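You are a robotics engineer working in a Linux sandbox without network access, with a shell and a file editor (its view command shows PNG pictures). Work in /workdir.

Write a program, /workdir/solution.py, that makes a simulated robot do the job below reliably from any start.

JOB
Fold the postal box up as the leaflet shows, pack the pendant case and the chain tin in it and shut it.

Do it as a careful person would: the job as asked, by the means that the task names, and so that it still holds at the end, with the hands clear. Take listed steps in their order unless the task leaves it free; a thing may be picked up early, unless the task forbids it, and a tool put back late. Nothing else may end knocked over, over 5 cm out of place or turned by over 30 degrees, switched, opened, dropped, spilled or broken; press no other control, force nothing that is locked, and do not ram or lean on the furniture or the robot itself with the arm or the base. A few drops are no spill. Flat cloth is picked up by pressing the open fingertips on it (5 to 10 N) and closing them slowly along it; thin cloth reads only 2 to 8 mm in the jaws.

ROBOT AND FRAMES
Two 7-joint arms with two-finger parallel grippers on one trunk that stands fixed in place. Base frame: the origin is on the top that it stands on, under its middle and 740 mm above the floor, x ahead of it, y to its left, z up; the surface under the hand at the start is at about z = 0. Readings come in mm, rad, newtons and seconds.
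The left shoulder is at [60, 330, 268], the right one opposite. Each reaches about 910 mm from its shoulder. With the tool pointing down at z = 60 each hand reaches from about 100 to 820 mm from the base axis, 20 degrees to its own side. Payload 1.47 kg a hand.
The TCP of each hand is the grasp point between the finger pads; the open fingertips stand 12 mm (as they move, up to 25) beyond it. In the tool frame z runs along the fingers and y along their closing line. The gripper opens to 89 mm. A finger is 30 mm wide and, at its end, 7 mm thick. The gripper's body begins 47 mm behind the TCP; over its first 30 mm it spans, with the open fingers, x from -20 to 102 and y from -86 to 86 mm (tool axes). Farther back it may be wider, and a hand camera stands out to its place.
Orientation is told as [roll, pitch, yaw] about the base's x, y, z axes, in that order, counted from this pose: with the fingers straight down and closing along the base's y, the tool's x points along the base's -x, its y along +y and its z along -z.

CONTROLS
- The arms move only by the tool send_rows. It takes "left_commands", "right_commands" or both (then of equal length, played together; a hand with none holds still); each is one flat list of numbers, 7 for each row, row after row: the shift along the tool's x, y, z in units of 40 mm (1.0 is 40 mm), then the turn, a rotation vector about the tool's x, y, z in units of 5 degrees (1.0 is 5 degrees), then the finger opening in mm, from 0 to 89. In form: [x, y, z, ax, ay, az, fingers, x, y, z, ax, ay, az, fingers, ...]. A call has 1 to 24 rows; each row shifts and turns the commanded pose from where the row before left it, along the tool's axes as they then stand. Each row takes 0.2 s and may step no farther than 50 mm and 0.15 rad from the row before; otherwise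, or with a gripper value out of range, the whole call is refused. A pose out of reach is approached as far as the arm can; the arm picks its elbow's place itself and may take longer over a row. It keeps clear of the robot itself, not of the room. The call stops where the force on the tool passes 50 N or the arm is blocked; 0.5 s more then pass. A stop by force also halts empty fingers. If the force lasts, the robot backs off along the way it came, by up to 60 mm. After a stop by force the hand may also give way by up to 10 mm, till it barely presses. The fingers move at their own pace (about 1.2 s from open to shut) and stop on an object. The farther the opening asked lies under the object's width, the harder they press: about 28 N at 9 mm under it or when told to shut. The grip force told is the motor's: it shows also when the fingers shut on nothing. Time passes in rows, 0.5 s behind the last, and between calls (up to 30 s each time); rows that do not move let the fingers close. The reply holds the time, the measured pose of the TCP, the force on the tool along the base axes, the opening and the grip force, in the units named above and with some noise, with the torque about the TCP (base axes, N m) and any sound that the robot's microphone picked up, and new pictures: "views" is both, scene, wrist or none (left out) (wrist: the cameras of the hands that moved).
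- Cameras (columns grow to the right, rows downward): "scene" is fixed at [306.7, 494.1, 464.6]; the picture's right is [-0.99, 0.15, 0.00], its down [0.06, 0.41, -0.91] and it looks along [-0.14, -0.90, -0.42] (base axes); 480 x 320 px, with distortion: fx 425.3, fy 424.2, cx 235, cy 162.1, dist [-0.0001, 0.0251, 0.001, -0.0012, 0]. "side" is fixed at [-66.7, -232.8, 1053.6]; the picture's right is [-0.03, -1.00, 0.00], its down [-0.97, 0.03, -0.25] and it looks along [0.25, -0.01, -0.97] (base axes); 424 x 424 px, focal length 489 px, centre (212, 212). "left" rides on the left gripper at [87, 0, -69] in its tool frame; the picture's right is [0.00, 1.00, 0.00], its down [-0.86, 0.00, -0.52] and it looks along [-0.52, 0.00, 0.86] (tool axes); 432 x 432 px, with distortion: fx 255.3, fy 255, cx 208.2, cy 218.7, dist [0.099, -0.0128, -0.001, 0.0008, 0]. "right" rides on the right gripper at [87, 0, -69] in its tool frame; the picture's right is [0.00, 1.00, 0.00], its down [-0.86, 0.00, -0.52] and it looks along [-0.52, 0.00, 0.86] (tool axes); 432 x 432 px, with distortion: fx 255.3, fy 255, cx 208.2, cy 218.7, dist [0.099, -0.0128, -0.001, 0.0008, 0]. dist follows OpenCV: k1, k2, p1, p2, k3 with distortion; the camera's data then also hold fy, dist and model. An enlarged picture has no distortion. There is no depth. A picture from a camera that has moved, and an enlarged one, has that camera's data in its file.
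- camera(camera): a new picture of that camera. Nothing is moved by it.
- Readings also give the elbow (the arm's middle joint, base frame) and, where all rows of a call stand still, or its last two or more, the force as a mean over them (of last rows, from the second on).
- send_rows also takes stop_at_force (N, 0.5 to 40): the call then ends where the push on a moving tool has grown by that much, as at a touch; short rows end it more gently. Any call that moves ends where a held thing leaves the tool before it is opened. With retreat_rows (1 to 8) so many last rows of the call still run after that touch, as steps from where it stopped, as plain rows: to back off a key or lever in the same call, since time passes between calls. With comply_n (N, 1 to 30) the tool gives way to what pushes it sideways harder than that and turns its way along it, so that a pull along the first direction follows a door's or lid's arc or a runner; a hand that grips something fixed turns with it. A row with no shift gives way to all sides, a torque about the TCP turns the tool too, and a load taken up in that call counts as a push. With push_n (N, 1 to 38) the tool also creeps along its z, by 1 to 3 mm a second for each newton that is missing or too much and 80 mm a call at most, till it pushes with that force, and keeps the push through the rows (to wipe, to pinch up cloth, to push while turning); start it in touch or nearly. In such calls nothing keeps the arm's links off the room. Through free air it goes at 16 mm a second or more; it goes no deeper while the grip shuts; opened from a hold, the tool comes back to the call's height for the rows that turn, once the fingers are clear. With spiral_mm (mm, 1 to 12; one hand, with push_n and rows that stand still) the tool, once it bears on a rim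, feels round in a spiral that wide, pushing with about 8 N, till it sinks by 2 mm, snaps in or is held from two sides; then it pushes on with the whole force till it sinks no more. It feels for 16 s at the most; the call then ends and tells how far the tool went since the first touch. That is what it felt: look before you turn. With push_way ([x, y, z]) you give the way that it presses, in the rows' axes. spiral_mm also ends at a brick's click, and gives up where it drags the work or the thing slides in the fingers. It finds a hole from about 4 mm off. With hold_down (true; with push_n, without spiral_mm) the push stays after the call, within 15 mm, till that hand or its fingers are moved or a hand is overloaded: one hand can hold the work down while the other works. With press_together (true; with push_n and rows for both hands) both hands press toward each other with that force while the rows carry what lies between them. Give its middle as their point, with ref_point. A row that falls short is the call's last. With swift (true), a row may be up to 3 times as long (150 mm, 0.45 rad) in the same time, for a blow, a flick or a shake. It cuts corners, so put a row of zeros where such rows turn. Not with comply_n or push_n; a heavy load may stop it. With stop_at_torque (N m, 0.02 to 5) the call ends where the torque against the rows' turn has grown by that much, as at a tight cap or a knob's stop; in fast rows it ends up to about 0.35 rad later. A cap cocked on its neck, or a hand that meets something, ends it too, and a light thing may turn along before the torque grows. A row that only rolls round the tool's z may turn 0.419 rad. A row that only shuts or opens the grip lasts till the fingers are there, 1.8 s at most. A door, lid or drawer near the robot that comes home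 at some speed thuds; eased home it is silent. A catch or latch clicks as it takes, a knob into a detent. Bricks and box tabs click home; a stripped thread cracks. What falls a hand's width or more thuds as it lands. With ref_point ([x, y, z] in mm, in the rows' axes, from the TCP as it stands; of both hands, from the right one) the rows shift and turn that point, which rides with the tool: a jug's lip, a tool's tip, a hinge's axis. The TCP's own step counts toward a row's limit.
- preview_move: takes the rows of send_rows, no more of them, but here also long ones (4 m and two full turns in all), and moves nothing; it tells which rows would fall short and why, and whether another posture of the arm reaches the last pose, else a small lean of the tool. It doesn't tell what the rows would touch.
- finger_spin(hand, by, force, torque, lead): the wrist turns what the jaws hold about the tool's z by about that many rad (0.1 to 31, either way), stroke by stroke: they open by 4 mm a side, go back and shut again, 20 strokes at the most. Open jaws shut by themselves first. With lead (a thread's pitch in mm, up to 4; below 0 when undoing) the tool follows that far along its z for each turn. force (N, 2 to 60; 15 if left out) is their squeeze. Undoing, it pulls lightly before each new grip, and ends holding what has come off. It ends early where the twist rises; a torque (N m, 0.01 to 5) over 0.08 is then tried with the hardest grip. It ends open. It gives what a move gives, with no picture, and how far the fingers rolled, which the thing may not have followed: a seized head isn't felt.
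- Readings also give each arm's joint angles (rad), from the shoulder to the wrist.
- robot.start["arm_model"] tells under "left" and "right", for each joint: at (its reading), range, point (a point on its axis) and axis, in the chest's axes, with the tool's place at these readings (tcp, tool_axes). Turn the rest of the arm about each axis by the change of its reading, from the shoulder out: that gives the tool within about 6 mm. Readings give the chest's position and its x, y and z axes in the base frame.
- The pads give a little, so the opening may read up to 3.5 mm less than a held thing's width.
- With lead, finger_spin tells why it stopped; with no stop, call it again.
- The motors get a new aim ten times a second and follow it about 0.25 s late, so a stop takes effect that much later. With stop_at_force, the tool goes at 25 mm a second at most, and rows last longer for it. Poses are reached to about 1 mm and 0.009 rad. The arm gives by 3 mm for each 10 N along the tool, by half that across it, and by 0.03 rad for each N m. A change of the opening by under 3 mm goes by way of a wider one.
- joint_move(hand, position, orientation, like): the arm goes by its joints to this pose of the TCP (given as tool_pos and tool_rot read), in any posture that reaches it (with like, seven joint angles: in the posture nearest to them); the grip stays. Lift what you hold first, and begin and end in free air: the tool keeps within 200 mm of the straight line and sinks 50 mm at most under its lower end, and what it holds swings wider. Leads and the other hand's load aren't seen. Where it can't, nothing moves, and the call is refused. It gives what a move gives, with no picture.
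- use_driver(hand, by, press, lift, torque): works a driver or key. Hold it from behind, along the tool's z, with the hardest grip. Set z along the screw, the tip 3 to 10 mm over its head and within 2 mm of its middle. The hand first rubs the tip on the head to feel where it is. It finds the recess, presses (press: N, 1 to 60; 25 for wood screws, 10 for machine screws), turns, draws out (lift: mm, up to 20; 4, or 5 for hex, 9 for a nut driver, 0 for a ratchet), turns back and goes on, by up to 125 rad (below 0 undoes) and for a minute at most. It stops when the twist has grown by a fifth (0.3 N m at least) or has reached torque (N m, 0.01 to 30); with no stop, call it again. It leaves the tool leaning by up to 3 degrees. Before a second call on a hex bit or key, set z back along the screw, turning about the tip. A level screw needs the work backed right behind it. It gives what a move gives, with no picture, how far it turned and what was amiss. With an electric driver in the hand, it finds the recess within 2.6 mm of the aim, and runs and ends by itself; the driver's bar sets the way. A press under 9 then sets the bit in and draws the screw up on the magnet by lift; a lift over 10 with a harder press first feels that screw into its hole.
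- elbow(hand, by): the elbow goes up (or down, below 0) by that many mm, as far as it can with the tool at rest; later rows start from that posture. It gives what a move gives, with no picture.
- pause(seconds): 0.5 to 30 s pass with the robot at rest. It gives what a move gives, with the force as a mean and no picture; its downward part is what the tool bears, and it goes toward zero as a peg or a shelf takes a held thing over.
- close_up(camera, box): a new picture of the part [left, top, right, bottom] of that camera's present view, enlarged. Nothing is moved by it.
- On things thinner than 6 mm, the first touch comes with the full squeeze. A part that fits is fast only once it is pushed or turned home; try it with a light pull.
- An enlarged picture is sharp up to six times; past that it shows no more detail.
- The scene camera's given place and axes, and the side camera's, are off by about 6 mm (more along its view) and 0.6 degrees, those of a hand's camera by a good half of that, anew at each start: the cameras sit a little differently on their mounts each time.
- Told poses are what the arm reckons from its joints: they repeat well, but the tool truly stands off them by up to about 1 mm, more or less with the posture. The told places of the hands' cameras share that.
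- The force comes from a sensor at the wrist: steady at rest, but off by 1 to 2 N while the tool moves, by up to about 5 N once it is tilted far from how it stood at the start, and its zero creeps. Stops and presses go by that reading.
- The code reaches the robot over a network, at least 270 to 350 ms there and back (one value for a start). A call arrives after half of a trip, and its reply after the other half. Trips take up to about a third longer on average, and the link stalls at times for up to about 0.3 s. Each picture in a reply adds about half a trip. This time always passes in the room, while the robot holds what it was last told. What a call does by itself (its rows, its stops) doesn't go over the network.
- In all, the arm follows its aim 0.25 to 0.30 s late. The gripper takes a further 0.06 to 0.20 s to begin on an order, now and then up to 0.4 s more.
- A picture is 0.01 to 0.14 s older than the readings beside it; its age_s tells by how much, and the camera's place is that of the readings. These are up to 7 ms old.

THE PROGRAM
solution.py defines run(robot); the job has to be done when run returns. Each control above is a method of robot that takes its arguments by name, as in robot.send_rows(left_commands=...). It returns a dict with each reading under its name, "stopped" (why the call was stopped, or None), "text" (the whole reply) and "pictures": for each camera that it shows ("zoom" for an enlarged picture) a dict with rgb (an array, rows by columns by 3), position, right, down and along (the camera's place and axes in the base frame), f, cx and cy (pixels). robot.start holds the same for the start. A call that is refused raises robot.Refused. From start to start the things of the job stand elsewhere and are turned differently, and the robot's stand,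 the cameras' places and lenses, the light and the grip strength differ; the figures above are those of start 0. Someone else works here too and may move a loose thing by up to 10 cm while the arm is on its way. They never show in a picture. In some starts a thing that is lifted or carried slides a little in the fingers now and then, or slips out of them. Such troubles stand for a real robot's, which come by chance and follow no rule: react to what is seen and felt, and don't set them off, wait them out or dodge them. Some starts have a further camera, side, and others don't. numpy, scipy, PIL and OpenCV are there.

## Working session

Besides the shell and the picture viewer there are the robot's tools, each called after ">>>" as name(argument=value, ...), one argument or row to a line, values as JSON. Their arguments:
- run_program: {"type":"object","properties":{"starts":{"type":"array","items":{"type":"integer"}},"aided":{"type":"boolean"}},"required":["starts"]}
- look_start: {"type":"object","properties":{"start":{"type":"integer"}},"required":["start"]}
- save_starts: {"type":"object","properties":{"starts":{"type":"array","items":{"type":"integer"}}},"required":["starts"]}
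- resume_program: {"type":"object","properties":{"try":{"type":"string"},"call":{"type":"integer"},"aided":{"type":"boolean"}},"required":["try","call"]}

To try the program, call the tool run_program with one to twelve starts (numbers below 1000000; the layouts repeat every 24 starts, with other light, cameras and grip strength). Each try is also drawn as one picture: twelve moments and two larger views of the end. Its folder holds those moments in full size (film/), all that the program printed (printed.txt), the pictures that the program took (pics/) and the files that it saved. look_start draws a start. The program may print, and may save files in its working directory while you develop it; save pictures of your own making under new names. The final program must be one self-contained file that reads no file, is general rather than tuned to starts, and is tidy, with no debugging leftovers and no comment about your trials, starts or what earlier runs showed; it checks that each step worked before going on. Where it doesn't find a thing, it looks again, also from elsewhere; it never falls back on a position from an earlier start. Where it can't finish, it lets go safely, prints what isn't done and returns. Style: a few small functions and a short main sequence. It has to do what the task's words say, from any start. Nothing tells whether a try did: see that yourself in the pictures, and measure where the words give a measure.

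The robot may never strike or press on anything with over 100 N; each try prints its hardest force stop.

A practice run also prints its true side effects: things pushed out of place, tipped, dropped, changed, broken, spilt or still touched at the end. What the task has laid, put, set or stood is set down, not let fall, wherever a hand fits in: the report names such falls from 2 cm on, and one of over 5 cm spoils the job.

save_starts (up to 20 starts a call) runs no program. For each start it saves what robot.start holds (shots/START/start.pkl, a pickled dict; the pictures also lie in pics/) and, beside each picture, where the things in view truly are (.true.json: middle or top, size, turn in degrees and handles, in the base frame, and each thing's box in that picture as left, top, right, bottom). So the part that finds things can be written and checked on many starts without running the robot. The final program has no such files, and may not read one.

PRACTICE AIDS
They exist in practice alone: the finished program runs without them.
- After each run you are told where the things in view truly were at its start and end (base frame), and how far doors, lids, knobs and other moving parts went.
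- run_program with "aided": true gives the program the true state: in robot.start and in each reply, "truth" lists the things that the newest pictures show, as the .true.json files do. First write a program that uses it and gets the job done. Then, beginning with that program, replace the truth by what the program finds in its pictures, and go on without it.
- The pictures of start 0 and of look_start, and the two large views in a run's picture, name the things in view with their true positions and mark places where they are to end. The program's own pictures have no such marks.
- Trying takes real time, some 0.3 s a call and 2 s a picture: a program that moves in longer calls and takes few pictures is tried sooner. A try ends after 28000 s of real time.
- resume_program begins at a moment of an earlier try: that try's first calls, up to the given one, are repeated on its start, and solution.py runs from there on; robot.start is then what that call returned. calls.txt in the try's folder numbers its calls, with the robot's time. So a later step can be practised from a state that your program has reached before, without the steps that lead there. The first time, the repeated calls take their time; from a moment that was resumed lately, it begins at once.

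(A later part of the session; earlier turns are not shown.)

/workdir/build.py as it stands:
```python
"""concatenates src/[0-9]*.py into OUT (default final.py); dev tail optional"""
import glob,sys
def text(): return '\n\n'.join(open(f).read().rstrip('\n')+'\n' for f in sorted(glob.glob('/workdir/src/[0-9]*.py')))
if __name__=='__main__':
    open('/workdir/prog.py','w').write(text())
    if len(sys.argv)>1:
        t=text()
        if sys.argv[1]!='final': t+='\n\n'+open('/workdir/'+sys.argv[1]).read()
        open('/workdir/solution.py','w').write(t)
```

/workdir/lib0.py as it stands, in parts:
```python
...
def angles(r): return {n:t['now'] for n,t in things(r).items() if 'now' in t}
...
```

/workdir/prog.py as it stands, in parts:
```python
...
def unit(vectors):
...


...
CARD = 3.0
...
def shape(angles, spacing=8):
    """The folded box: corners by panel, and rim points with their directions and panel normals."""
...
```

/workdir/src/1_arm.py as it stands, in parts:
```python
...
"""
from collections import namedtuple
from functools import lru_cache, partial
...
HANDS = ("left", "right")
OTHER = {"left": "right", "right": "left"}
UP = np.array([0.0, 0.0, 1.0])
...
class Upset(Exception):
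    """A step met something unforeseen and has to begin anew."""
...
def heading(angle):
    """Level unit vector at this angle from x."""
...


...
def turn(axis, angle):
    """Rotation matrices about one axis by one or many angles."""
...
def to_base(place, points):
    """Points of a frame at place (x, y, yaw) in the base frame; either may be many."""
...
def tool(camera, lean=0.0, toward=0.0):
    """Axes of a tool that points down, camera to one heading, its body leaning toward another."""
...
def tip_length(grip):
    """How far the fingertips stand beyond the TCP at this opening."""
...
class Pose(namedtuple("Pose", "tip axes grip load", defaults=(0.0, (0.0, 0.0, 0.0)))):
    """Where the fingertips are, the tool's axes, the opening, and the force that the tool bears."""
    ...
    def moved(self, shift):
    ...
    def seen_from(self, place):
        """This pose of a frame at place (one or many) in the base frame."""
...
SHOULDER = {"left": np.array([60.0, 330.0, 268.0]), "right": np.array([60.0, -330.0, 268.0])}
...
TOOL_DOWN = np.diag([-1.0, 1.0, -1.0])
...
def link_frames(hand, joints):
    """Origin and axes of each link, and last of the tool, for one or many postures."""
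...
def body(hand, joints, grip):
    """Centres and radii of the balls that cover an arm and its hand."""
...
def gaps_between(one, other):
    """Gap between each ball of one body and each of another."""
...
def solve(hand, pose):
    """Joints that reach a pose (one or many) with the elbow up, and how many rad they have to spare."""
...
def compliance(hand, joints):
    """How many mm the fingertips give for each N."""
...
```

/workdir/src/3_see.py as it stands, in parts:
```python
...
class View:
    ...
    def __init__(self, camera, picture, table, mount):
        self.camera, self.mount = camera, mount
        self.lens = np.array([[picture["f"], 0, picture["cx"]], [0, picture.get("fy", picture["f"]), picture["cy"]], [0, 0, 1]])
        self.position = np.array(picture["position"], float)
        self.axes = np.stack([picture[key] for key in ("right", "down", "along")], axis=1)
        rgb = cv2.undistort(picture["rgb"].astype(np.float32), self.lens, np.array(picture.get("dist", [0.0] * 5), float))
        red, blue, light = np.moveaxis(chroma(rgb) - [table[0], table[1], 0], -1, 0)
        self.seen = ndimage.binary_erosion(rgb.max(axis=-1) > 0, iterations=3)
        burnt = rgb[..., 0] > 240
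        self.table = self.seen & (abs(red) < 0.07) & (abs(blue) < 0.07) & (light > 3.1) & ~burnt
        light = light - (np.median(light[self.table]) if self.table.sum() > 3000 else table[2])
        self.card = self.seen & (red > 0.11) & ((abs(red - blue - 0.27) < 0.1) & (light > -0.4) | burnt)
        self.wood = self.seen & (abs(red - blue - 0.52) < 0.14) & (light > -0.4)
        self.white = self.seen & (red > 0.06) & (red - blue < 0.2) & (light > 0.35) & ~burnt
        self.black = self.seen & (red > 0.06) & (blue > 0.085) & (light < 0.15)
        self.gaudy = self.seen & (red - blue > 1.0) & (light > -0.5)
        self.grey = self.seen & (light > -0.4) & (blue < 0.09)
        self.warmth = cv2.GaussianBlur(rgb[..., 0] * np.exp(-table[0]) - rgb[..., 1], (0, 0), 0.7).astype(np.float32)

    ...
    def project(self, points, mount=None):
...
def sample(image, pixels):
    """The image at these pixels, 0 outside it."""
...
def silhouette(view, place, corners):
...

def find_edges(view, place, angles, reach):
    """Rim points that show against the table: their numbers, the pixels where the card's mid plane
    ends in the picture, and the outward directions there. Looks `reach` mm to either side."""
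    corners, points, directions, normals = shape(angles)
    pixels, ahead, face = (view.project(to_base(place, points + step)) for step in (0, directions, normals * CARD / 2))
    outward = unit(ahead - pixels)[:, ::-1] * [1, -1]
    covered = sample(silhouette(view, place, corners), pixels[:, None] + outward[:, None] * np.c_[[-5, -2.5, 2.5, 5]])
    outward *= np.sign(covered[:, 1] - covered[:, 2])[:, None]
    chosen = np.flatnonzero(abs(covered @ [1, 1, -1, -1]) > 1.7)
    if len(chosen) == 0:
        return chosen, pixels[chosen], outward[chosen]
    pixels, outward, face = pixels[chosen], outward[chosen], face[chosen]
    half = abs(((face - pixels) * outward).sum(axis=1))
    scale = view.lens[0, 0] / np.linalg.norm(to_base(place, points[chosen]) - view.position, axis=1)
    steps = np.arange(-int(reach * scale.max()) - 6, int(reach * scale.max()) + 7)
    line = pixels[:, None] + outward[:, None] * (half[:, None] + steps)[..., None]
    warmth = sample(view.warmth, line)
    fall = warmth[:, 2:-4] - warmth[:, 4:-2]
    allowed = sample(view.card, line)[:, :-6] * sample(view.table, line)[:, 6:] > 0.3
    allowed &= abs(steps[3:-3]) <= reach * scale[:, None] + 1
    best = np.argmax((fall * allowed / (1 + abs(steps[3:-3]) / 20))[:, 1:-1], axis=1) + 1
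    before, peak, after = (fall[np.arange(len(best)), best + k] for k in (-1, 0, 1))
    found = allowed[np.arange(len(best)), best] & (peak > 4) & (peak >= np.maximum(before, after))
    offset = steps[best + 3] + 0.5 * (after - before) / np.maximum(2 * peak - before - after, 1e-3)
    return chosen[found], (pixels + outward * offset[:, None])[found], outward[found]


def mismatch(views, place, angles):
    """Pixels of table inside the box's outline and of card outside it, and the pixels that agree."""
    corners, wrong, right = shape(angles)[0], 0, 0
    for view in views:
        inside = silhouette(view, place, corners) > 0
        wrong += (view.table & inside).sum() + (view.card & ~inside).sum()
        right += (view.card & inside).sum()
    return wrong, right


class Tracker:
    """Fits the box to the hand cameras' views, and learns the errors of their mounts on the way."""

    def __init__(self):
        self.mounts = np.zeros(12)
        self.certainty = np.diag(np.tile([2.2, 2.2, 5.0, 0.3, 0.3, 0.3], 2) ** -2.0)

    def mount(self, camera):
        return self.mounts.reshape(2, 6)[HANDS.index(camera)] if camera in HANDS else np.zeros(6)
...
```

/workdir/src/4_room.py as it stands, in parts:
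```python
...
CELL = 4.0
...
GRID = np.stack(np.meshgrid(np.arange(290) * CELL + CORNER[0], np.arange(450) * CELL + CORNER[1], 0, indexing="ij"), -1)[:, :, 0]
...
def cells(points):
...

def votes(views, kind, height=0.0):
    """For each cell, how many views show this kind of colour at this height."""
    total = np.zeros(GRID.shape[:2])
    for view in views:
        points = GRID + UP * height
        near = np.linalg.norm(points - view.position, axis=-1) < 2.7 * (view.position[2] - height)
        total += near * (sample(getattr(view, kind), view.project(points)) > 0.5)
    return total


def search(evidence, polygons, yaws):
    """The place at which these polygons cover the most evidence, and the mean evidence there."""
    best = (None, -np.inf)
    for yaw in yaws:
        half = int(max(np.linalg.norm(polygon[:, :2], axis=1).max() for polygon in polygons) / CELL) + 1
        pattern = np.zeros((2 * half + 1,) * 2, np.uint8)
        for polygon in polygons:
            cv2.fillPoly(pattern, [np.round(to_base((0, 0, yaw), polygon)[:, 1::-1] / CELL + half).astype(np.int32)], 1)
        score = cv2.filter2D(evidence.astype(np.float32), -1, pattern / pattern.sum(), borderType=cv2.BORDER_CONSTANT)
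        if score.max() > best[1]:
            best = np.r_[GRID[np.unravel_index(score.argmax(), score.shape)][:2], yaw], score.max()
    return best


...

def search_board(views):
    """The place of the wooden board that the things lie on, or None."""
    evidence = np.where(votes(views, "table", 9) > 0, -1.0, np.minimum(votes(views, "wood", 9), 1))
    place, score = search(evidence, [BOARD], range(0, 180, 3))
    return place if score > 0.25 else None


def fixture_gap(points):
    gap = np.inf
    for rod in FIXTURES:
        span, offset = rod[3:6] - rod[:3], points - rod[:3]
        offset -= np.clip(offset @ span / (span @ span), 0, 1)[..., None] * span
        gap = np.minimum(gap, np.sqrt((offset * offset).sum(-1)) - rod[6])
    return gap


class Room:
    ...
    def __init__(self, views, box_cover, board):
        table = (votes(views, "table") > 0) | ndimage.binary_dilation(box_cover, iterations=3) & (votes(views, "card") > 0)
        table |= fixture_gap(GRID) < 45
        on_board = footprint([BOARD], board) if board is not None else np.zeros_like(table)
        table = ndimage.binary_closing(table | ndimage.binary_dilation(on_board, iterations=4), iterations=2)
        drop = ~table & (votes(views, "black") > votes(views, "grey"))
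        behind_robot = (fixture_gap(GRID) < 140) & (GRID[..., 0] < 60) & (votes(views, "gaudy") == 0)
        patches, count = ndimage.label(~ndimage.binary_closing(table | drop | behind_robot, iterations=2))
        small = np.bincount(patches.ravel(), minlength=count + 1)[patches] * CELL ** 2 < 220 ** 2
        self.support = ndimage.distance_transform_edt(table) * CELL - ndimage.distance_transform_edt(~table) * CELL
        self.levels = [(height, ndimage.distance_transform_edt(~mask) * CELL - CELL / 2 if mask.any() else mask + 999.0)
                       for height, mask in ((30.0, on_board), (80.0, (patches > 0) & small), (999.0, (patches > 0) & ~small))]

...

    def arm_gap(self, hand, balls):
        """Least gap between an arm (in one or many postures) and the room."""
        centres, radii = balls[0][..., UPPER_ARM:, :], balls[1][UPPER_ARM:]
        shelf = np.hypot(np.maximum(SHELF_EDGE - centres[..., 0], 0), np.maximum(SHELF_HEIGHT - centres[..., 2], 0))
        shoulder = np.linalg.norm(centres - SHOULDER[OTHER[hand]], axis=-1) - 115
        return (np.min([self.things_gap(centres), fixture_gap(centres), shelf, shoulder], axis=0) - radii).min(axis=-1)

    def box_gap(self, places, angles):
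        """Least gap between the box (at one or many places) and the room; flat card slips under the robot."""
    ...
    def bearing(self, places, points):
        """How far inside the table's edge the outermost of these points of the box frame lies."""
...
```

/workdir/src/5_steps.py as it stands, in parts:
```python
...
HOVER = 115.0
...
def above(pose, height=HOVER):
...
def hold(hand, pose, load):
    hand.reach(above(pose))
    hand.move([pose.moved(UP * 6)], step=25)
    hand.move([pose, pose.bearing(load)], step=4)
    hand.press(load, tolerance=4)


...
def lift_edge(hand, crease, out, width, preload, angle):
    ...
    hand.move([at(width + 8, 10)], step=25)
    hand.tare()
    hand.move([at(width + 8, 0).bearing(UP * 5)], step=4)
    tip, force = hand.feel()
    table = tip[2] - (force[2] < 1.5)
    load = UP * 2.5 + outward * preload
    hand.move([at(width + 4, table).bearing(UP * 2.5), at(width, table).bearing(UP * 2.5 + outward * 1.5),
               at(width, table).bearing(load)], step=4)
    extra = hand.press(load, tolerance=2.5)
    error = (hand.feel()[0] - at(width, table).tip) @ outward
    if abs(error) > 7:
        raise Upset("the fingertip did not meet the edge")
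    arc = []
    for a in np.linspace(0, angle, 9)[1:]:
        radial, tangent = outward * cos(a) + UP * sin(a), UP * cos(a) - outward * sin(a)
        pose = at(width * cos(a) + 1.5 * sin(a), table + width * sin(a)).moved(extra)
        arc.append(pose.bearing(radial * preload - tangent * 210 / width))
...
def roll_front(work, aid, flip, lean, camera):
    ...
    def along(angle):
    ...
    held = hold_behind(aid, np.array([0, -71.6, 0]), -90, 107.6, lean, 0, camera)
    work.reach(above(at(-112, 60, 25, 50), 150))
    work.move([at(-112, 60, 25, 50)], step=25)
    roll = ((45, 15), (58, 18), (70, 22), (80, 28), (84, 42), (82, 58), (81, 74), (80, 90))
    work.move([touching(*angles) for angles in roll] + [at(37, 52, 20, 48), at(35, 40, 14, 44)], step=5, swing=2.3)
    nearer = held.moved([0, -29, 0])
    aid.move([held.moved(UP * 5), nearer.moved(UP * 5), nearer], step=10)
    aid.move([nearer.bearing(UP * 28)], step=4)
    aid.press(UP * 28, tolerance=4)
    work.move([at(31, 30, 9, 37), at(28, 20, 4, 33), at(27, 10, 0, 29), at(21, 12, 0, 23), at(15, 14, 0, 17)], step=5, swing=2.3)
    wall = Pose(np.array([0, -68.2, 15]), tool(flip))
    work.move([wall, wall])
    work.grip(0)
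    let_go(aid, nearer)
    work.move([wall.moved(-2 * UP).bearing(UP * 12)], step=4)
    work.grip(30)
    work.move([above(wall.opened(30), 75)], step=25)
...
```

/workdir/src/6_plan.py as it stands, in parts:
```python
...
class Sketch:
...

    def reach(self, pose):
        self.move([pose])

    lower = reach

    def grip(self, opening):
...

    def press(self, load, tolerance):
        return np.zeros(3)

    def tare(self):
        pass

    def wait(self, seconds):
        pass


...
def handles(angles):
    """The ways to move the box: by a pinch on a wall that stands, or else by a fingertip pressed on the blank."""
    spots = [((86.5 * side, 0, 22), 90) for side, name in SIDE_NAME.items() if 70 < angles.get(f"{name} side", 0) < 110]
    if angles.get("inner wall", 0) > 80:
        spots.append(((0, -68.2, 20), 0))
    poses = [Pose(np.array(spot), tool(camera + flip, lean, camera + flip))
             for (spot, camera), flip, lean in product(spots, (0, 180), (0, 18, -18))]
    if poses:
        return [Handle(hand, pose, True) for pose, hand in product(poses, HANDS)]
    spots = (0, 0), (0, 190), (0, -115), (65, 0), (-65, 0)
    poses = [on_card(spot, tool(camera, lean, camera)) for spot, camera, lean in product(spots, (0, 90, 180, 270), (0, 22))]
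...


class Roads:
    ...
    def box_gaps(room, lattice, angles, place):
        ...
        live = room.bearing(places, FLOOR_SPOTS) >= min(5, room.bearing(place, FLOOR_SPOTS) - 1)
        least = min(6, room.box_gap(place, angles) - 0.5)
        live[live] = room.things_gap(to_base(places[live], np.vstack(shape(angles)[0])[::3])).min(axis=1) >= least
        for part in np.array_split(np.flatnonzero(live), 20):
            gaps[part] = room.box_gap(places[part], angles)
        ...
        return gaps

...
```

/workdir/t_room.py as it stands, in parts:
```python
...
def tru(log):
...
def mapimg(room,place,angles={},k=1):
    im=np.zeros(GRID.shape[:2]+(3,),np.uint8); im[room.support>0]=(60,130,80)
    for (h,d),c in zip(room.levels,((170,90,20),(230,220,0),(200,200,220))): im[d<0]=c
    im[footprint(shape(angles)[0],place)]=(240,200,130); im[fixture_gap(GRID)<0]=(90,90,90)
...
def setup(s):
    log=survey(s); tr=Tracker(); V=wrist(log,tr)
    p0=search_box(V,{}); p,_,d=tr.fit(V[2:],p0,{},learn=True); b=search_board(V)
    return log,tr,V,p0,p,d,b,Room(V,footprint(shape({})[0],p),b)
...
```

View /workdir/v/s.png

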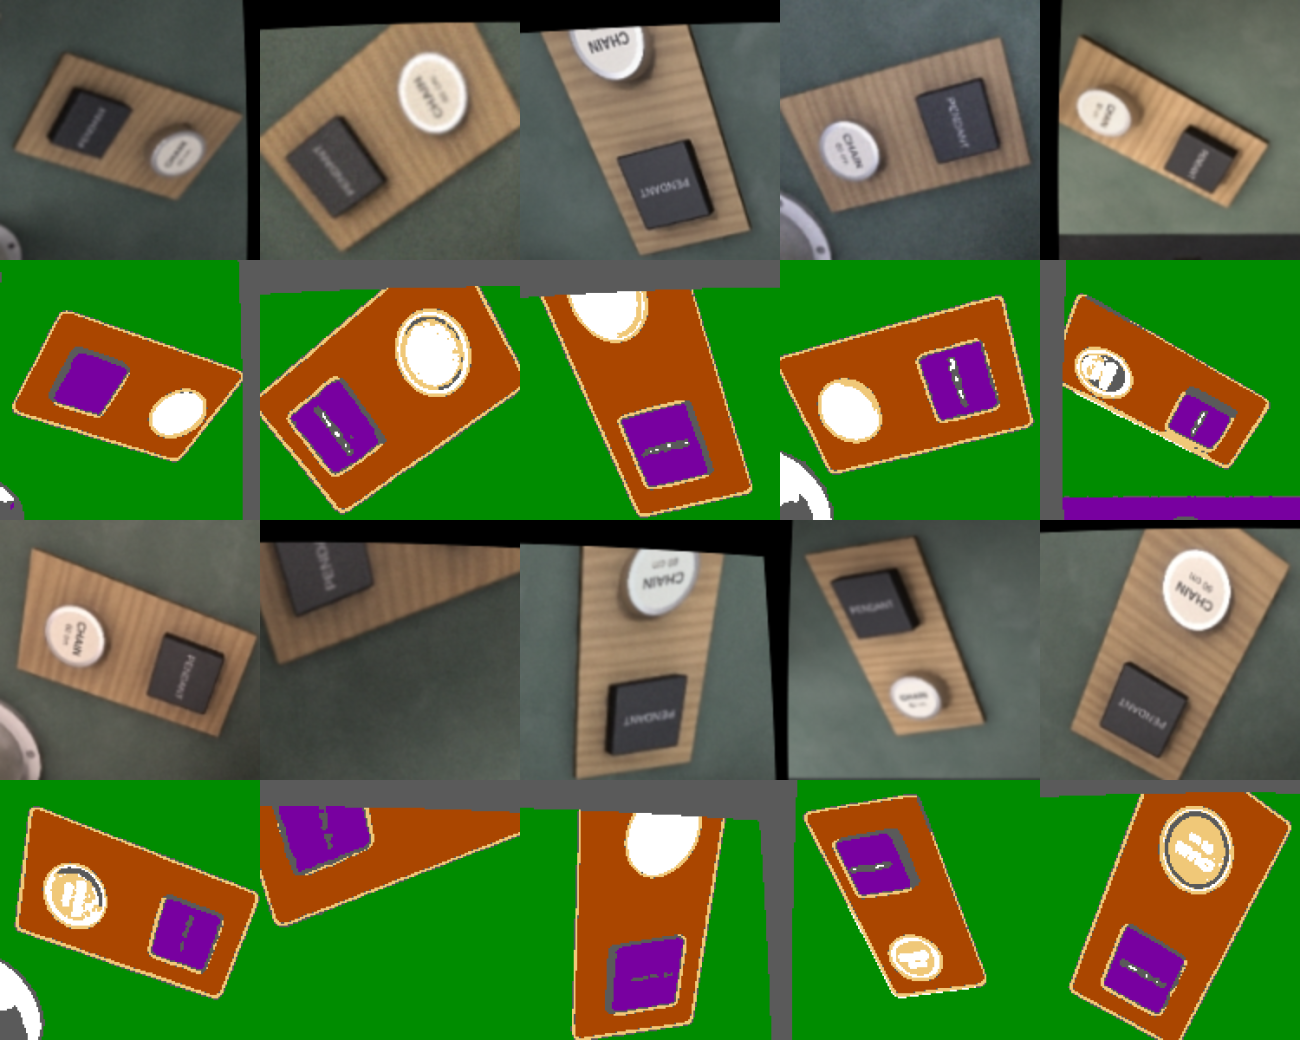

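```bash
cd /workdir; cat > src/7_drive.py <<'E'
# ---------------------------------------------------------------- driving the arms

Aim = namedtuple("Aim", "tcp axes grip")
MOST_ROWS = 24


def spin_between(start, goal):
    return Rotation.from_matrix(start.axes.T @ goal.axes).as_rotvec(degrees=True)


def spread_out(start, goals, step, swing):
    """One aim for each row, leading through the goals by at most `step` mm and `swing` degrees a row."""
    aims = []
    for goal in goals:
        shift, spin = goal.tcp - start.tcp, spin_between(start, goal)
        count = int(np.ceil(max(np.linalg.norm(shift) / step, np.linalg.norm(spin) / swing, 1) - 1e-6))
        aims += [Aim(start.tcp + shift * part, start.axes @ Rotation.from_rotvec(spin * part, degrees=True).as_matrix(), goal.grip)
                 for part in np.arange(1, count + 1) / count]
        start = goal
    return aims


class Arms:
    """Moves the arms in the base frame, and keeps what they were last told and what they last read."""

    def __init__(self, robot):
        self.robot, self.reading = robot, robot.start
        self.aims = {hand: self.measured(hand) for hand in HANDS}
        self.carrier = None

    def read(self, hand, what):
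        return np.array(self.reading[f"{hand}_{what}"], float)

    def measured(self, hand):
        axes = Rotation.from_euler("xyz", self.read(hand, "tool_rot")).as_matrix() @ TOOL_DOWN
        return Aim(self.read(hand, "tool_pos"), axes, float(np.clip(self.read(hand, "opening"), 0, 89)))

    def pose(self, hand):
        tcp, axes, grip = self.measured(hand)
        return Pose(tcp + axes[:, 2] * tip_length(grip), axes, grip)

    def call(self, control, **arguments):
        """Runs one control and tells why it stopped; after a stop the arms aim at where they are."""
        try:
            self.reading = getattr(self.robot, control)(**arguments)
        except self.robot.Refused as refusal:
            raise Upset(f"a move was refused: {refusal}") from None
        stopped = self.reading["stopped"]
        if stopped:
            self.aims = {hand: self.measured(hand)._replace(grip=self.aims[hand].grip) for hand in HANDS}
        return stopped

    def send(self, rows, **options):
        """Sends one call of aims, equally many for each hand."""
        for hand, aims in rows.items():
            starts, self.aims[hand] = [self.aims[hand]] + aims, aims[-1]
            options[f"{hand}_commands"] = [float(number) for start, aim in zip(starts, aims) for number in (
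                *start.axes.T @ (aim.tcp - start.tcp) / 40, *spin_between(start, aim) / 5, aim.grip * (hand != self.carrier))]
        return self.call("send_rows", views="none", **options)

    def follow(self, ways, step=40, swing=7.5):
        """Leads the hands through their aims. Card that slips out of a loose pinch is no reason to give up."""
        slips = 0
        while ways:
            rows = {hand: spread_out(self.aims[hand], way, step, swing) for hand, way in ways.items()}
            done = min(max(map(len, rows.values())), MOST_ROWS)
            ends = {hand: rows[hand][-1] if hand in rows else self.aims[hand] for hand in HANDS}
            stopped = self.send({hand: (aims + aims[-1:] * done)[:done] for hand, aims in rows.items()})
            ways = {hand: aims[done:] for hand, aims in rows.items() if aims[done:]}
            if stopped:
                slips += 1
                if "held thing" not in stopped or self.carrier or slips > 3:
                    raise Upset(stopped)
                lead = max(rows, key=lambda hand: len(rows[hand]))
                done = 1 + np.argmin([np.linalg.norm(aim.tcp - self.aims[lead].tcp) for aim in rows[lead][:done]])
                ways = {hand: rows.get(hand, [])[done:] or [ends[hand]] for hand in HANDS}

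    def grip(self, hand, opening):
        self.follow({hand: [self.aims[hand]._replace(grip=opening)]})

    def swing(self, hand, tcp, axes, joints):
        """Takes an arm by its joints to a pose in free air."""
        self.aims[hand] = Aim(tcp, axes, self.aims[hand].grip)
        orientation = Rotation.from_matrix(axes @ TOOL_DOWN).as_euler("xyz")
        try:
            stopped = self.call("joint_move", hand=hand, position=tcp.tolist(), orientation=orientation.tolist(), like=joints.tolist())
        except Upset:
            self.aims[hand] = self.measured(hand)._replace(grip=self.aims[hand].grip)
            raise
        if stopped:
            raise Upset(stopped)

    def stand_clear(self):
        """Loosens any pinch and lifts both hands off the work."""
        for hand in sorted(HANDS, key=lambda hand: -self.pose(hand).tip[2]):
            pose = self.pose(hand)
            if pose.tip[2] < HOVER - 25:
                if pose.grip > self.aims[hand].grip + 1.5 and hand != self.carrier:
                    self.grip(hand, min(pose.grip + 25, 89))
                    pose = pose._replace(grip=self.aims[hand].grip)
                self.follow({hand: [Aim(above(pose).tcp, pose.axes, self.aims[hand].grip)]}, step=12)


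class Hand:
    """One hand as the steps use it: in the frame of the box or of a thing."""

    def __init__(self, arms, name, place):
        self.arms, self.name, self.place = arms, name, np.array(place, float)
        self.spin, self.zero = turn(UP, place[2]), np.zeros(3)

    def aim(self, pose, hand):
        pose = pose.seen_from(self.place)
        return Aim(pose.tcp - compliance(hand, self.arms.read(hand, "joint angles")) @ pose.load, pose.axes, pose.grip)

    def move(self, poses, partner=(), **pace):
        """Goes through poses, pressing on as far as their loads bend the arm; the other hand may go along."""
        ways = {self.name: poses, OTHER[self.name]: partner}
        self.arms.follow({hand: [self.aim(pose, hand) for pose in way] for hand, way in ways.items() if way}, **pace)

    def lower(self, pose):
        """Goes to a pose, or till it touches something."""
        aims = spread_out(self.arms.aims[self.name], [self.aim(pose, self.name)], 4, 2)
        self.arms.send({self.name: aims[:MOST_ROWS]}, stop_at_force=4)

    def grip(self, opening):
        if self.arms.carrier == self.name:
            self.arms.carrier = None
        self.arms.grip(self.name, opening)

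    def clasp(self, width):
        """Shuts on a thing of this width, and keeps shut till the next grip."""
        self.grip(0)
        self.check_width(width, 6)
        self.arms.carrier = self.name

    def check_width(self, width, tolerance):
        if abs(self.arms.pose(self.name).grip - width) > tolerance:
            raise Upset("the fingers do not hold what they should")

    def tare(self):
        self.zero = self.arms.read(self.name, "force")

    def feel(self):
        """Where the fingertips are, and the force that they bear."""
        tip = self.arms.pose(self.name).tip - self.place * [1, 1, 0]
        return tip @ self.spin, (self.arms.read(self.name, "force") - self.zero) @ self.spin

    def press(self, load):
        """Corrects the aim till the tool bears this load, and tells by how much."""
        start = self.arms.aims[self.name].tcp
        for _ in range(3):
            missing = self.spin @ (load - self.feel()[1])
            if np.linalg.norm(missing) < 1.6 + np.linalg.norm(load) / 14:
                break
            aim, give = self.arms.aims[self.name], compliance(self.name, self.arms.read(self.name, "joint angles"))
            self.arms.follow({self.name: [aim._replace(tcp=aim.tcp - give @ missing)]}, step=4)
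        return (self.arms.aims[self.name].tcp - start) @ self.spin

    def wait(self, seconds):
        self.arms.call("pause", seconds=seconds)
E
cat > src/8_route.py <<'E'
# ---------------------------------------------------------------- moves through free air

Sweep = namedtuple("Sweep", "seconds balls gaps")


def crowding(gaps):
    """What it costs, in seconds, to pass things at these gaps."""
    return (np.clip(32 - gaps, 0, None) ** 2 / 300 + 2 * np.clip(6 - gaps, 0, None)).sum()


class Airway:
    """The postures that one arm may stop at: its present one, its goal if any, and high ones round its column."""

    def __init__(self, room, box, hand, joints, grip, goal):
        self.room, self.box, self.hand, self.grip, self.sweeps = room, box, hand, grip, {}
        ends = [joints] + ([] if goal is None else [goal])
        tools = [link_frames(hand, end)[-1] for end in ends]
        raised = [solve(hand, Pose(tcp + axes[:, 2] * tip_length(0) + UP * height, axes)) for tcp, axes in tools for height in (60, 130)]
        around = [solve(hand, Pose(SHOULDER[hand] * [1, 1, 0] + 265 * heading(a) + UP * 250, tool(a)))[0] for a in range(-90, 91, 30)]
        self.postures = ends + [posture for posture, spare in raised if spare > 0]
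        self.postures += [np.r_[posture[:6], end[6]] for posture in around for end in ends]

    def sweep(self, start, end):
        """The time that a move between two postures takes, the room that it sweeps, and its gaps to the room."""
        if (start, end) not in self.sweeps:
            a, b = self.postures[start], self.postures[end]
            joints = np.linspace(a, b, int(np.max(abs(b - a) * [16, 16, 10, 12, 6, 6, 4])) + 1 + (start != end))
            balls, tcp = body(self.hand, joints, self.grip), link_frames(self.hand, joints)[-1][0]
            gaps = np.minimum(self.room.arm_gap(self.hand, balls), gaps_between(balls, self.box).min(axis=(1, 2)))
            direct = np.linalg.norm(tcp - np.linspace(tcp[0], tcp[-1], len(tcp)), axis=1).max() < 140
            direct &= tcp[:, 2].min() > tcp[[0, -1], 2].min() - 25
            self.sweeps[start, end] = Sweep(self.seconds(start, end) if direct else np.inf, balls, gaps)
        return self.sweeps[start, end]

    def seconds(self, start, end):
        return (start != end) * (1.5 + abs(self.postures[end] - self.postures[start]).max())

    def gaps_to(self, start, end, balls):
        return gaps_between(self.sweep(start, end).balls, balls).min(axis=(1, 2))


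def route(airways, accepted):
    """Moves (hand, number of a posture), one arm at a time, till each arm is in one of its accepted postures."""

    def ahead(state):
        return sum(min(airways[hand].seconds(at, end) for end in accepted[hand]) for hand, at in zip(HANDS, state))

    def toll(hand, start, end, other_at):
        own, other = airways[hand].sweep(start, end), airways[OTHER[hand]].sweep(other_at, other_at)
        return own.seconds + crowding(np.minimum(own.gaps, airways[hand].gaps_to(start, end, other.balls)))

    queue, settled = [(0.0, 0.0, (0, 0), (), None)], set()
    while queue:
        _, cost, state, moves, untried = heapq.heappop(queue)
        if state in settled:
            continue
        if untried:
            cost += toll(*untried)
            heapq.heappush(queue, (cost + ahead(state), cost, state, moves, ()))
        elif ahead(state) == 0:
            return moves, cost
        else:
            settled.add(state)
            for k, hand in enumerate(HANDS):
                for end in set(range(len(airways[hand].postures))) - {state[k]}:
                    after = state[:k] + (end,) + state[k + 1:]
                    hope = cost + airways[hand].seconds(state[k], end) + ahead(after)
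                    heapq.heappush(queue, (hope, cost, after, moves + ((hand, end),), (hand, state[k], end, state[1 - k])))


def travel(arms, room, box, tracks):
    """Brings each hand to the first pose of its track, and a hand without one out of the other's way."""
    airways, accepted = {}, {}
    for hand in HANDS:
        if hand in tracks and hand != arms.carrier and tracks[hand][0].grip < arms.aims[hand].grip - 3:
            arms.grip(hand, tracks[hand][0].grip)
        goal = solve(hand, tracks[hand][0])[0] if hand in tracks else None
        airways[hand] = Airway(room, (box, np.zeros(len(box))), hand, arms.read(hand, "joint angles"), arms.pose(hand).grip, goal)
        accepted[hand] = [1]
    for hand in set(HANDS) - set(tracks):
        busy = [body(OTHER[hand], solve(OTHER[hand], pose)[0], pose.grip) for pose in tracks[OTHER[hand]]]
        gaps = np.array([min(airways[hand].gaps_to(k, k, balls)[0] for balls in busy) for k in range(len(airways[hand].postures))])
        gaps[:3] -= 60 * (arms.pose(hand).tip[2] < 200)
        accepted[hand] = np.flatnonzero(gaps >= min(50, gaps.max()))
    moves, cost = route(airways, accepted)
    if cost > 400:
        raise Upset("there is no free way for the arms")
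    for hand, number in moves:
        joints = airways[hand].postures[number]
        goal = (tracks[hand][0].tcp, tracks[hand][0].axes) if hand in tracks and number == 1 else link_frames(hand, joints)[-1]
        arms.swing(hand, *goal, joints)
E
python3 - <<'E'
import re
p='src/1_arm.py'; t=open(p).read()
t=t.replace('from collections import namedtuple','import copy\nimport heapq\nfrom collections import namedtuple'); open(p,'w').write(t)
p='src/5_steps.py'; t=open(p).read()
t=re.sub(r'\.reach\((.*)\)\n',r'.move([\1])\n',t)
t=t.replace("""    hand.move([pose.moved(UP * 6)], step=25)
    hand.move([pose, pose.bearing(load)], step=4)
    hand.press(load, tolerance=4)""","""    hand.move([pose.moved(UP * 8)], step=25)
    hand.tare()
    hand.move([pose, pose.bearing(load)], step=4)
    hand.press(load)""")
t=t.replace("hand.press(load, tolerance=2.5)","hand.press(load)").replace("aid.press(UP * 28, tolerance=4)","aid.press(UP * 28)")
open(p,'w').write(t)
p='src/4_room.py'; t=open(p).read()
old=t[t.index("        patches, count = ndimage.label"):t.index("    def arm_gap")]
new='''        free = table | drop | behind_robot | ndimage.binary_dilation(box_cover, iterations=2)
        patches, count = ndimage.label(~ndimage.binary_closing(free, iterations=2))
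        small = np.bincount(patches.ravel(), minlength=count + 1)[patches] * CELL ** 2 < 220 ** 2
        self.support = -distance_from(table)
        self.fixed = [(80.0, distance_from((patches > 0) & small)), (999.0, distance_from((patches > 0) & ~small))]
        self.loose = [(30.0, distance_from(on_board))]

    def with_loose(self, *obstacles):
        """This room with other loose things in it, each given as a height and a mask."""
        room = copy.copy(self)
        room.loose = [(height, distance_from(mask)) for height, mask in obstacles]
        return room

    def things_gap(self, points):
        index, gap = cells(points), np.inf
        for height, away in self.fixed + self.loose:
            beside, over = away[index], points[..., 2] - height
            gap = np.minimum(gap, np.where((beside > 0) & (over > 0), np.hypot(beside, over), np.maximum(beside, over)))
        return gap

'''
t=t.replace(old,new)
t=t.replace('''def votes(''','''def distance_from(mask):
    """For each cell, how far it lies outside the mask; negative inside it."""
    if not mask.any():
        return np.full(mask.shape, 999.0)
    return CELL * np.where(mask, 0.5 - ndimage.distance_transform_edt(mask), ndimage.distance_transform_edt(~mask) - 0.5)


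def votes(''')
open(p,'w').write(t)
p='src/6_plan.py'; t=open(p).read()
t=t.replace('''    def reach(self, pose):
        self.move([pose])

    lower = reach
''','''    def lower(self, pose):
        self.move([pose])
''')
t=t.replace('''    def press(self, load, tolerance):
        return np.zeros(3)

    def tare(self):
        pass

    def wait(self, seconds):
        pass
''','''    def press(self, load):
        return np.zeros(3)

    def ignore(self, *_):
        pass

    tare = wait = clasp = check_width = ignore
''')
t=t.replace('''        least = min(6, room.box_gap(place, angles) - 0.5)
        live[live] = room.things_gap(to_base(places[live], np.vstack(shape(angles)[0])[::3])).min(axis=1) >= least
''','''        least = np.minimum(6, room.box_gap(place, angles) - 1 + np.linalg.norm(places[:, :2] - place[:2], axis=1) / 20)
        live[live] = room.things_gap(to_base(places[live], np.vstack(shape(angles)[0])[::3])).min(axis=1) >= least[live]
''')
t=t.replace("(86.5 * side, 0, 22)","(86.5 * side, 0, 30)").replace("(0, -68.2, 20)","(0, -68.2, 28)")
open(p,'w').write(t)
p='t_room.py'; t=open(p).read()
t=t.replace("zip(room.levels,","zip(room.loose[:1]+room.fixed,"); open(p,'w').write(t)
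E
grep -n "move(\[above\|move(\[at(width + 8, HOVER" src/5_steps.py | head -20
```

```text
20:    hand.move([above(pose)])
47:    hand.move([at(width + 8, HOVER)])
98:    hand.move([above(pose.opened(opening))])
99:    hand.move([above(pose.opened(opening), 65)])
106:    hand.move([above(pose.opened(opening))], step=25)
121:    work.move([above(behind(-42, 5))])
122:    work.move([above(behind(-42, 5), 65)])
126:    work.move([above(behind(60))], step=25)
158:    work.move([above(at(-112, 60, 25, 50), 150)])
173:    work.move([above(wall.opened(30), 75)], step=25)
222:    work.move([above(wing(0, 36, 55))])
257:    work.move([above(under(back_crease, 250, 30), 215)])
279:    work.move([above(pose)])
289:    work.move([above(pose, 95)])
293:    work.move([above(pose.opened(width + 12))], step=20)
```

```bash
cd /workdir; python3 - <<'E'
p='src/8_route.py'; t=open(p).read()
old=t[t.index("    for hand in set(HANDS) - set(tracks):"):t.index("    moves, cost = route(")]
new='''    for hand in set(HANDS) - set(tracks):
        busy = [body(OTHER[hand], solve(OTHER[hand], pose)[0], pose.grip) for pose in tracks.get(OTHER[hand], ())]
        accepted[hand] = airways[hand].out_of_the_way(busy)
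'''
t=t.replace(old,new)
t=t.replace('''        return gaps_between(self.sweep(start, end).balls, balls).min(axis=(1, 2))
''','''        return gaps_between(self.sweep(start, end).balls, balls).min(axis=(1, 2))

    def out_of_the_way(self, bodies):
        """The numbers of the high postures that keep clear of all these bodies."""
        high = np.array([k for k in range(len(self.postures)) if self.sweep(k, k).balls[0][..., 2].min() > 200])
        gaps = np.array([min([self.sweep(k, k).gaps[0] + 25] + [self.gaps_to(k, k, balls)[0] for balls in bodies]) for k in high])
        return high[gaps >= min(45, gaps.max())]
''')
open(p,'w').write(t)

p='src/3_see.py'; t=open(p).read()
old=t[t.index("def find_edges"):t.index("    steps = np.arange(-int(reach")]
new='''def outline(view, place, angles):
    """The rim points on the box's outline in a view: their numbers, pixels and outward directions,
    half the card's thickness there in pixels, and the pixels to a mm."""
    corners, points, directions, normals = shape(angles)
    pixels, ahead, face = (view.project(to_base(place, points + step)) for step in (0, directions, normals * CARD / 2))
    outward = unit(ahead - pixels)[:, ::-1] * [1, -1]
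    covered = sample(silhouette(view, place, corners), pixels[:, None] + outward[:, None] * np.c_[[-5, -2.5, 2.5, 5]])
    outward *= np.sign(covered[:, 1] - covered[:, 2])[:, None]
    chosen = np.flatnonzero(abs(covered @ [1, 1, -1, -1]) > 1.7)
    half = abs(((face - pixels) * outward).sum(axis=1))
    scale = view.lens[0, 0] / np.linalg.norm(to_base(place, points) - view.position, axis=1)
    return chosen, pixels[chosen], outward[chosen], half[chosen], scale[chosen]


def find_edges(view, place, angles, reach):
    """Rim points that show against the table: their numbers, the pixels where the card's mid plane
    ends in the picture, and the outward directions there. Looks `reach` mm to either side."""
    chosen, pixels, outward, half, scale = outline(view, place, angles)
    if len(chosen) == 0:
        return chosen, pixels, outward
'''
t=t.replace(old,new)
old=t[t.index("def mismatch"):t.index("class Tracker")]
new='''def agreement(views, place, angles):
    """How many points of the box's outline the views bear out, and how many they speak against."""
    good = bad = 0
    for view in views:
        chosen, pixels, outward, half, scale = outline(view, place, angles)
        if len(chosen):
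            across = pixels[:, None] + outward[:, None] * (half[:, None] + (2 + 2 * scale[:, None]) * [-1, 1])[..., None]
            card, table = sample(view.card, across) > 0.5, sample(view.table, across) > 0.5
            good, bad = good + (card[:, 0] & table[:, 1]).sum(), bad + (table[:, 0] | card.all(axis=1)).sum()
    return good, bad


def gauge(views, place, angles, name):
    """The angle of one fold that puts the least table inside the box's outline and the least card outside it."""

    def misfit(angle):
        corners = shape({**angles, name: angle})[0]
        return sum(np.where(silhouette(view, place, corners), view.table, view.card).sum() for view in views)

    trials = [angles.get(name, 0), *range(-70 if "ear" in name else 0, 101, 10)]
    return min(trials, key=lambda angle: misfit(angle) + 6 * abs(angle - trials[0]))


'''
t=t.replace(old,new); open(p,'w').write(t)

p='src/4_room.py'; t=open(p).read()
old=t[t.index("def search(evidence"):t.index("def search_board")]
new='''def search(evidence, polygons, yaws, rim=0):
    """The place at which these polygons cover the most evidence, and the mean evidence there,
    less that of a rim so many cells wide round them."""
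    best = (None, -np.inf)
    half = int(max(np.linalg.norm(polygon[:, :2], axis=1).max() for polygon in polygons) / CELL) + rim + 2
    for yaw in yaws:
        inside = np.zeros((2 * half + 1,) * 2, np.uint8)
        for polygon in polygons:
            cv2.fillPoly(inside, [np.round(to_base((0, 0, yaw), polygon)[:, 1::-1] / CELL + half).astype(np.int32)], 1)
        pattern = inside / inside.sum()
        if rim:
            away = ndimage.distance_transform_edt(inside == 0)
            around = (away > 1.5) & (away <= rim + 1)
            pattern -= around / around.sum()
        score = cv2.filter2D(evidence.astype(np.float32), -1, pattern, borderType=cv2.BORDER_CONSTANT)
        if score.max() > best[1]:
            best = np.r_[GRID[np.unravel_index(score.argmax(), score.shape)][:2], yaw], score.max()
    return best


def search_box(views, angles, yaws):
    """A rough place of the box anywhere on the table, or None."""
    evidence = np.where(votes(views, "table") > 0, -1.0, np.minimum(votes(views, "card") - 0.5 * votes(views, "white"), 2) / 2)
    place, score = search(evidence, [panel for panel in shape(angles)[0] if panel[:, 2].max() < 30], yaws, rim=8 if angles else 0)
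    return place if score > 0.3 else None


'''
t=t.replace(old,new)
t=t.replace('''def fixture_gap''','''Thing = namedtuple("Thing", "name width colour outline yaws slot")
THINGS = [Thing("pendant case", 54, "black", np.array([36 * heading(a) for a in range(45, 360, 90)]), range(0, 90, 4), 1),
          Thing("chain tin", 49, "white", np.array([23 * heading(a) for a in range(0, 360, 15)]), [0], -1)]
THING_HEIGHT = 19.0


def search_thing(views, thing, allowed):
    """The place of a thing's top within the allowed cells, as the view that shows it best has it, or None."""
    found = [search(votes([view], thing.name.split()[-1], THING_HEIGHT + 6) * allowed, [thing.outline], thing.yaws, rim=4) for view in views]
    place, score = max(found, key=lambda pair: pair[1])
    return place if score > 0.7 else None


def fixture_gap''')
t=t.replace('Thing = namedtuple("Thing", "name width colour outline yaws slot")','Thing = namedtuple("Thing", "name width shade outline yaws slot")')
t=t.replace('54, "black"','54, "dark"').replace('49, "white"','49, "bright"').replace("thing.name.split()[-1]","thing.shade")
open(p,'w').write(t)
p='src/3_see.py'; t=open(p).read()
t=t.replace('''        self.gaudy =''','''        self.dark = ndimage.binary_closing(self.black | self.seen & (light < -0.5) & ~self.table, iterations=3)
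        self.bright = ndimage.binary_closing(self.seen & (red > 0.06) & (light > 0.35) & ~self.wood, iterations=2)
        self.gaudy =''')
open(p,'w').write(t)
p='t_room.py'; t=open(p).read()
t=t.replace("search_box(V,{})","search_box(V,{},range(-180,180,5))"); open(p,'w').write(t)
E
python3 build.py; cat > t_i2.py <<'E'
from t_room import *
np.set_printoptions(precision=0,suppress=True)
def one(s):
    log,tr,V,p0,p,d,b,room=setup(s); T=tru(log); out=[s]
    allowed=(room.support>0)&(fixture_gap(GRID)>5)
    for th in THINGS:
        f=[search(votes([v],th.shade,25)*allowed,[th.outline],th.yaws,rim=4) for v in V]; c=T[th.name]['centre'][:2]
        good=[x for x in f if np.linalg.norm(x[0][:2]-c)<20]; bad=[x[1] for x in f if np.linalg.norm(x[0][:2]-c)>=20]
        g=max(good,key=lambda x:x[1]) if good else (np.zeros(3),0)
        out+=['|',g[0][:2]-c,round((g[0][2]-T[th.name]['yaw']+45)%90-45) if th.slot>0 else '',round(float(g[1]),2),'false',round(float(max(bad+[0])),2)]
    return out
if __name__=='__main__':
    from multiprocessing import Pool
    with Pool(2) as P:
        for o in P.map(one,range(24)): print(*o)
E
OMP_NUM_THREADS=1 OPENBLAS_NUM_THREADS=1 python3 t_i2.py
```

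```text
0 | [6. 4.] 8 0.96 false 0.82 | [-1.  2.]  0.95 false 0.66
1 | [ 7. -4.] 1 0.99 false 0.67 | [-5.  3.]  0.98 false 0.56
2 | [ 3. -5.] -5 0.99 false 0.78 | [-5.  1.]  0.95 false 0.81
3 | [2. 7.] 1 0.98 false 0.71 | [1. 2.]  1.0 false 0.89
4 | [6. 4.] 0 0.94 false 0.81 | [ 3. -1.]  0.99 false 0.66
5 | [1. 8.] -4 0.89 false 0.77 | [2. 0.]  0.99 false 0.73
6 | [ 6. -3.] -4 0.99 false 0.81 | [-3. -3.]  0.96 false 0.78
7 | [ 0. -5.] -4 1.0 false 0.71 | [-3.  3.]  0.97 false 0.72
8 | [ 0. 12.] -2 0.99 false 0.7 | [0. 1.]  1.0 false 0.72
9 | [ 5. -1.] -6 0.91 false 0.73 | [1. 1.]  0.99 false 0.64
10 | [ 5. -6.] 2 1.0 false 0.88 | [-1.  0.]  0.97 false 0.72
11 | [ 4. -4.] -1 0.98 false 0.72 | [-2.  1.]  0.98 false 0.86
12 | [ 7. 13.] 1 0.95 false 0.71 | [-2.  1.]  0.96 false 0.7
13 | [ 2. -8.] -2 0.99 false 0.76 | [-3.  4.]  0.98 false 0.77
14 | [ 1. -3.] -2 0.92 false 0.74 | [-3. -3.]  0.98 false 0.8
15 | [0. 9.] -5 0.95 false 0.72 | [2. 1.]  0.95 false 0.8
16 | [ 0. 11.] -4 0.94 false 0.78 | [2. 1.]  0.97 false 0.84
17 | [ 1. 10.] -1 0.91 false 0.77 | [-2. -2.]  1.0 false 0.89
18 | [ 4. -3.] -3 0.93 false 0.71 | [-2.  0.]  1.0 false 0.81
19 | [9. 2.] 5 0.57 false 0.75 | [-5.  1.]  0.79 false 0.75
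20 | [5. 6.] -1 0.99 false 0.75 | [ 2. -1.]  0.94 false 0.77
21 | [ 5. -8.] 5 0.97 false 0.69 | [-3. -1.]  0.98 false 0.65
22 | [ 2. -5.] 5 0.97 false 0.73 | [-1.  0.]  0.99 false 0.68
23 | [ 0. 11.] 0 0.99 false 0.8 | [3. 1.]  1.0 false 0.84
```

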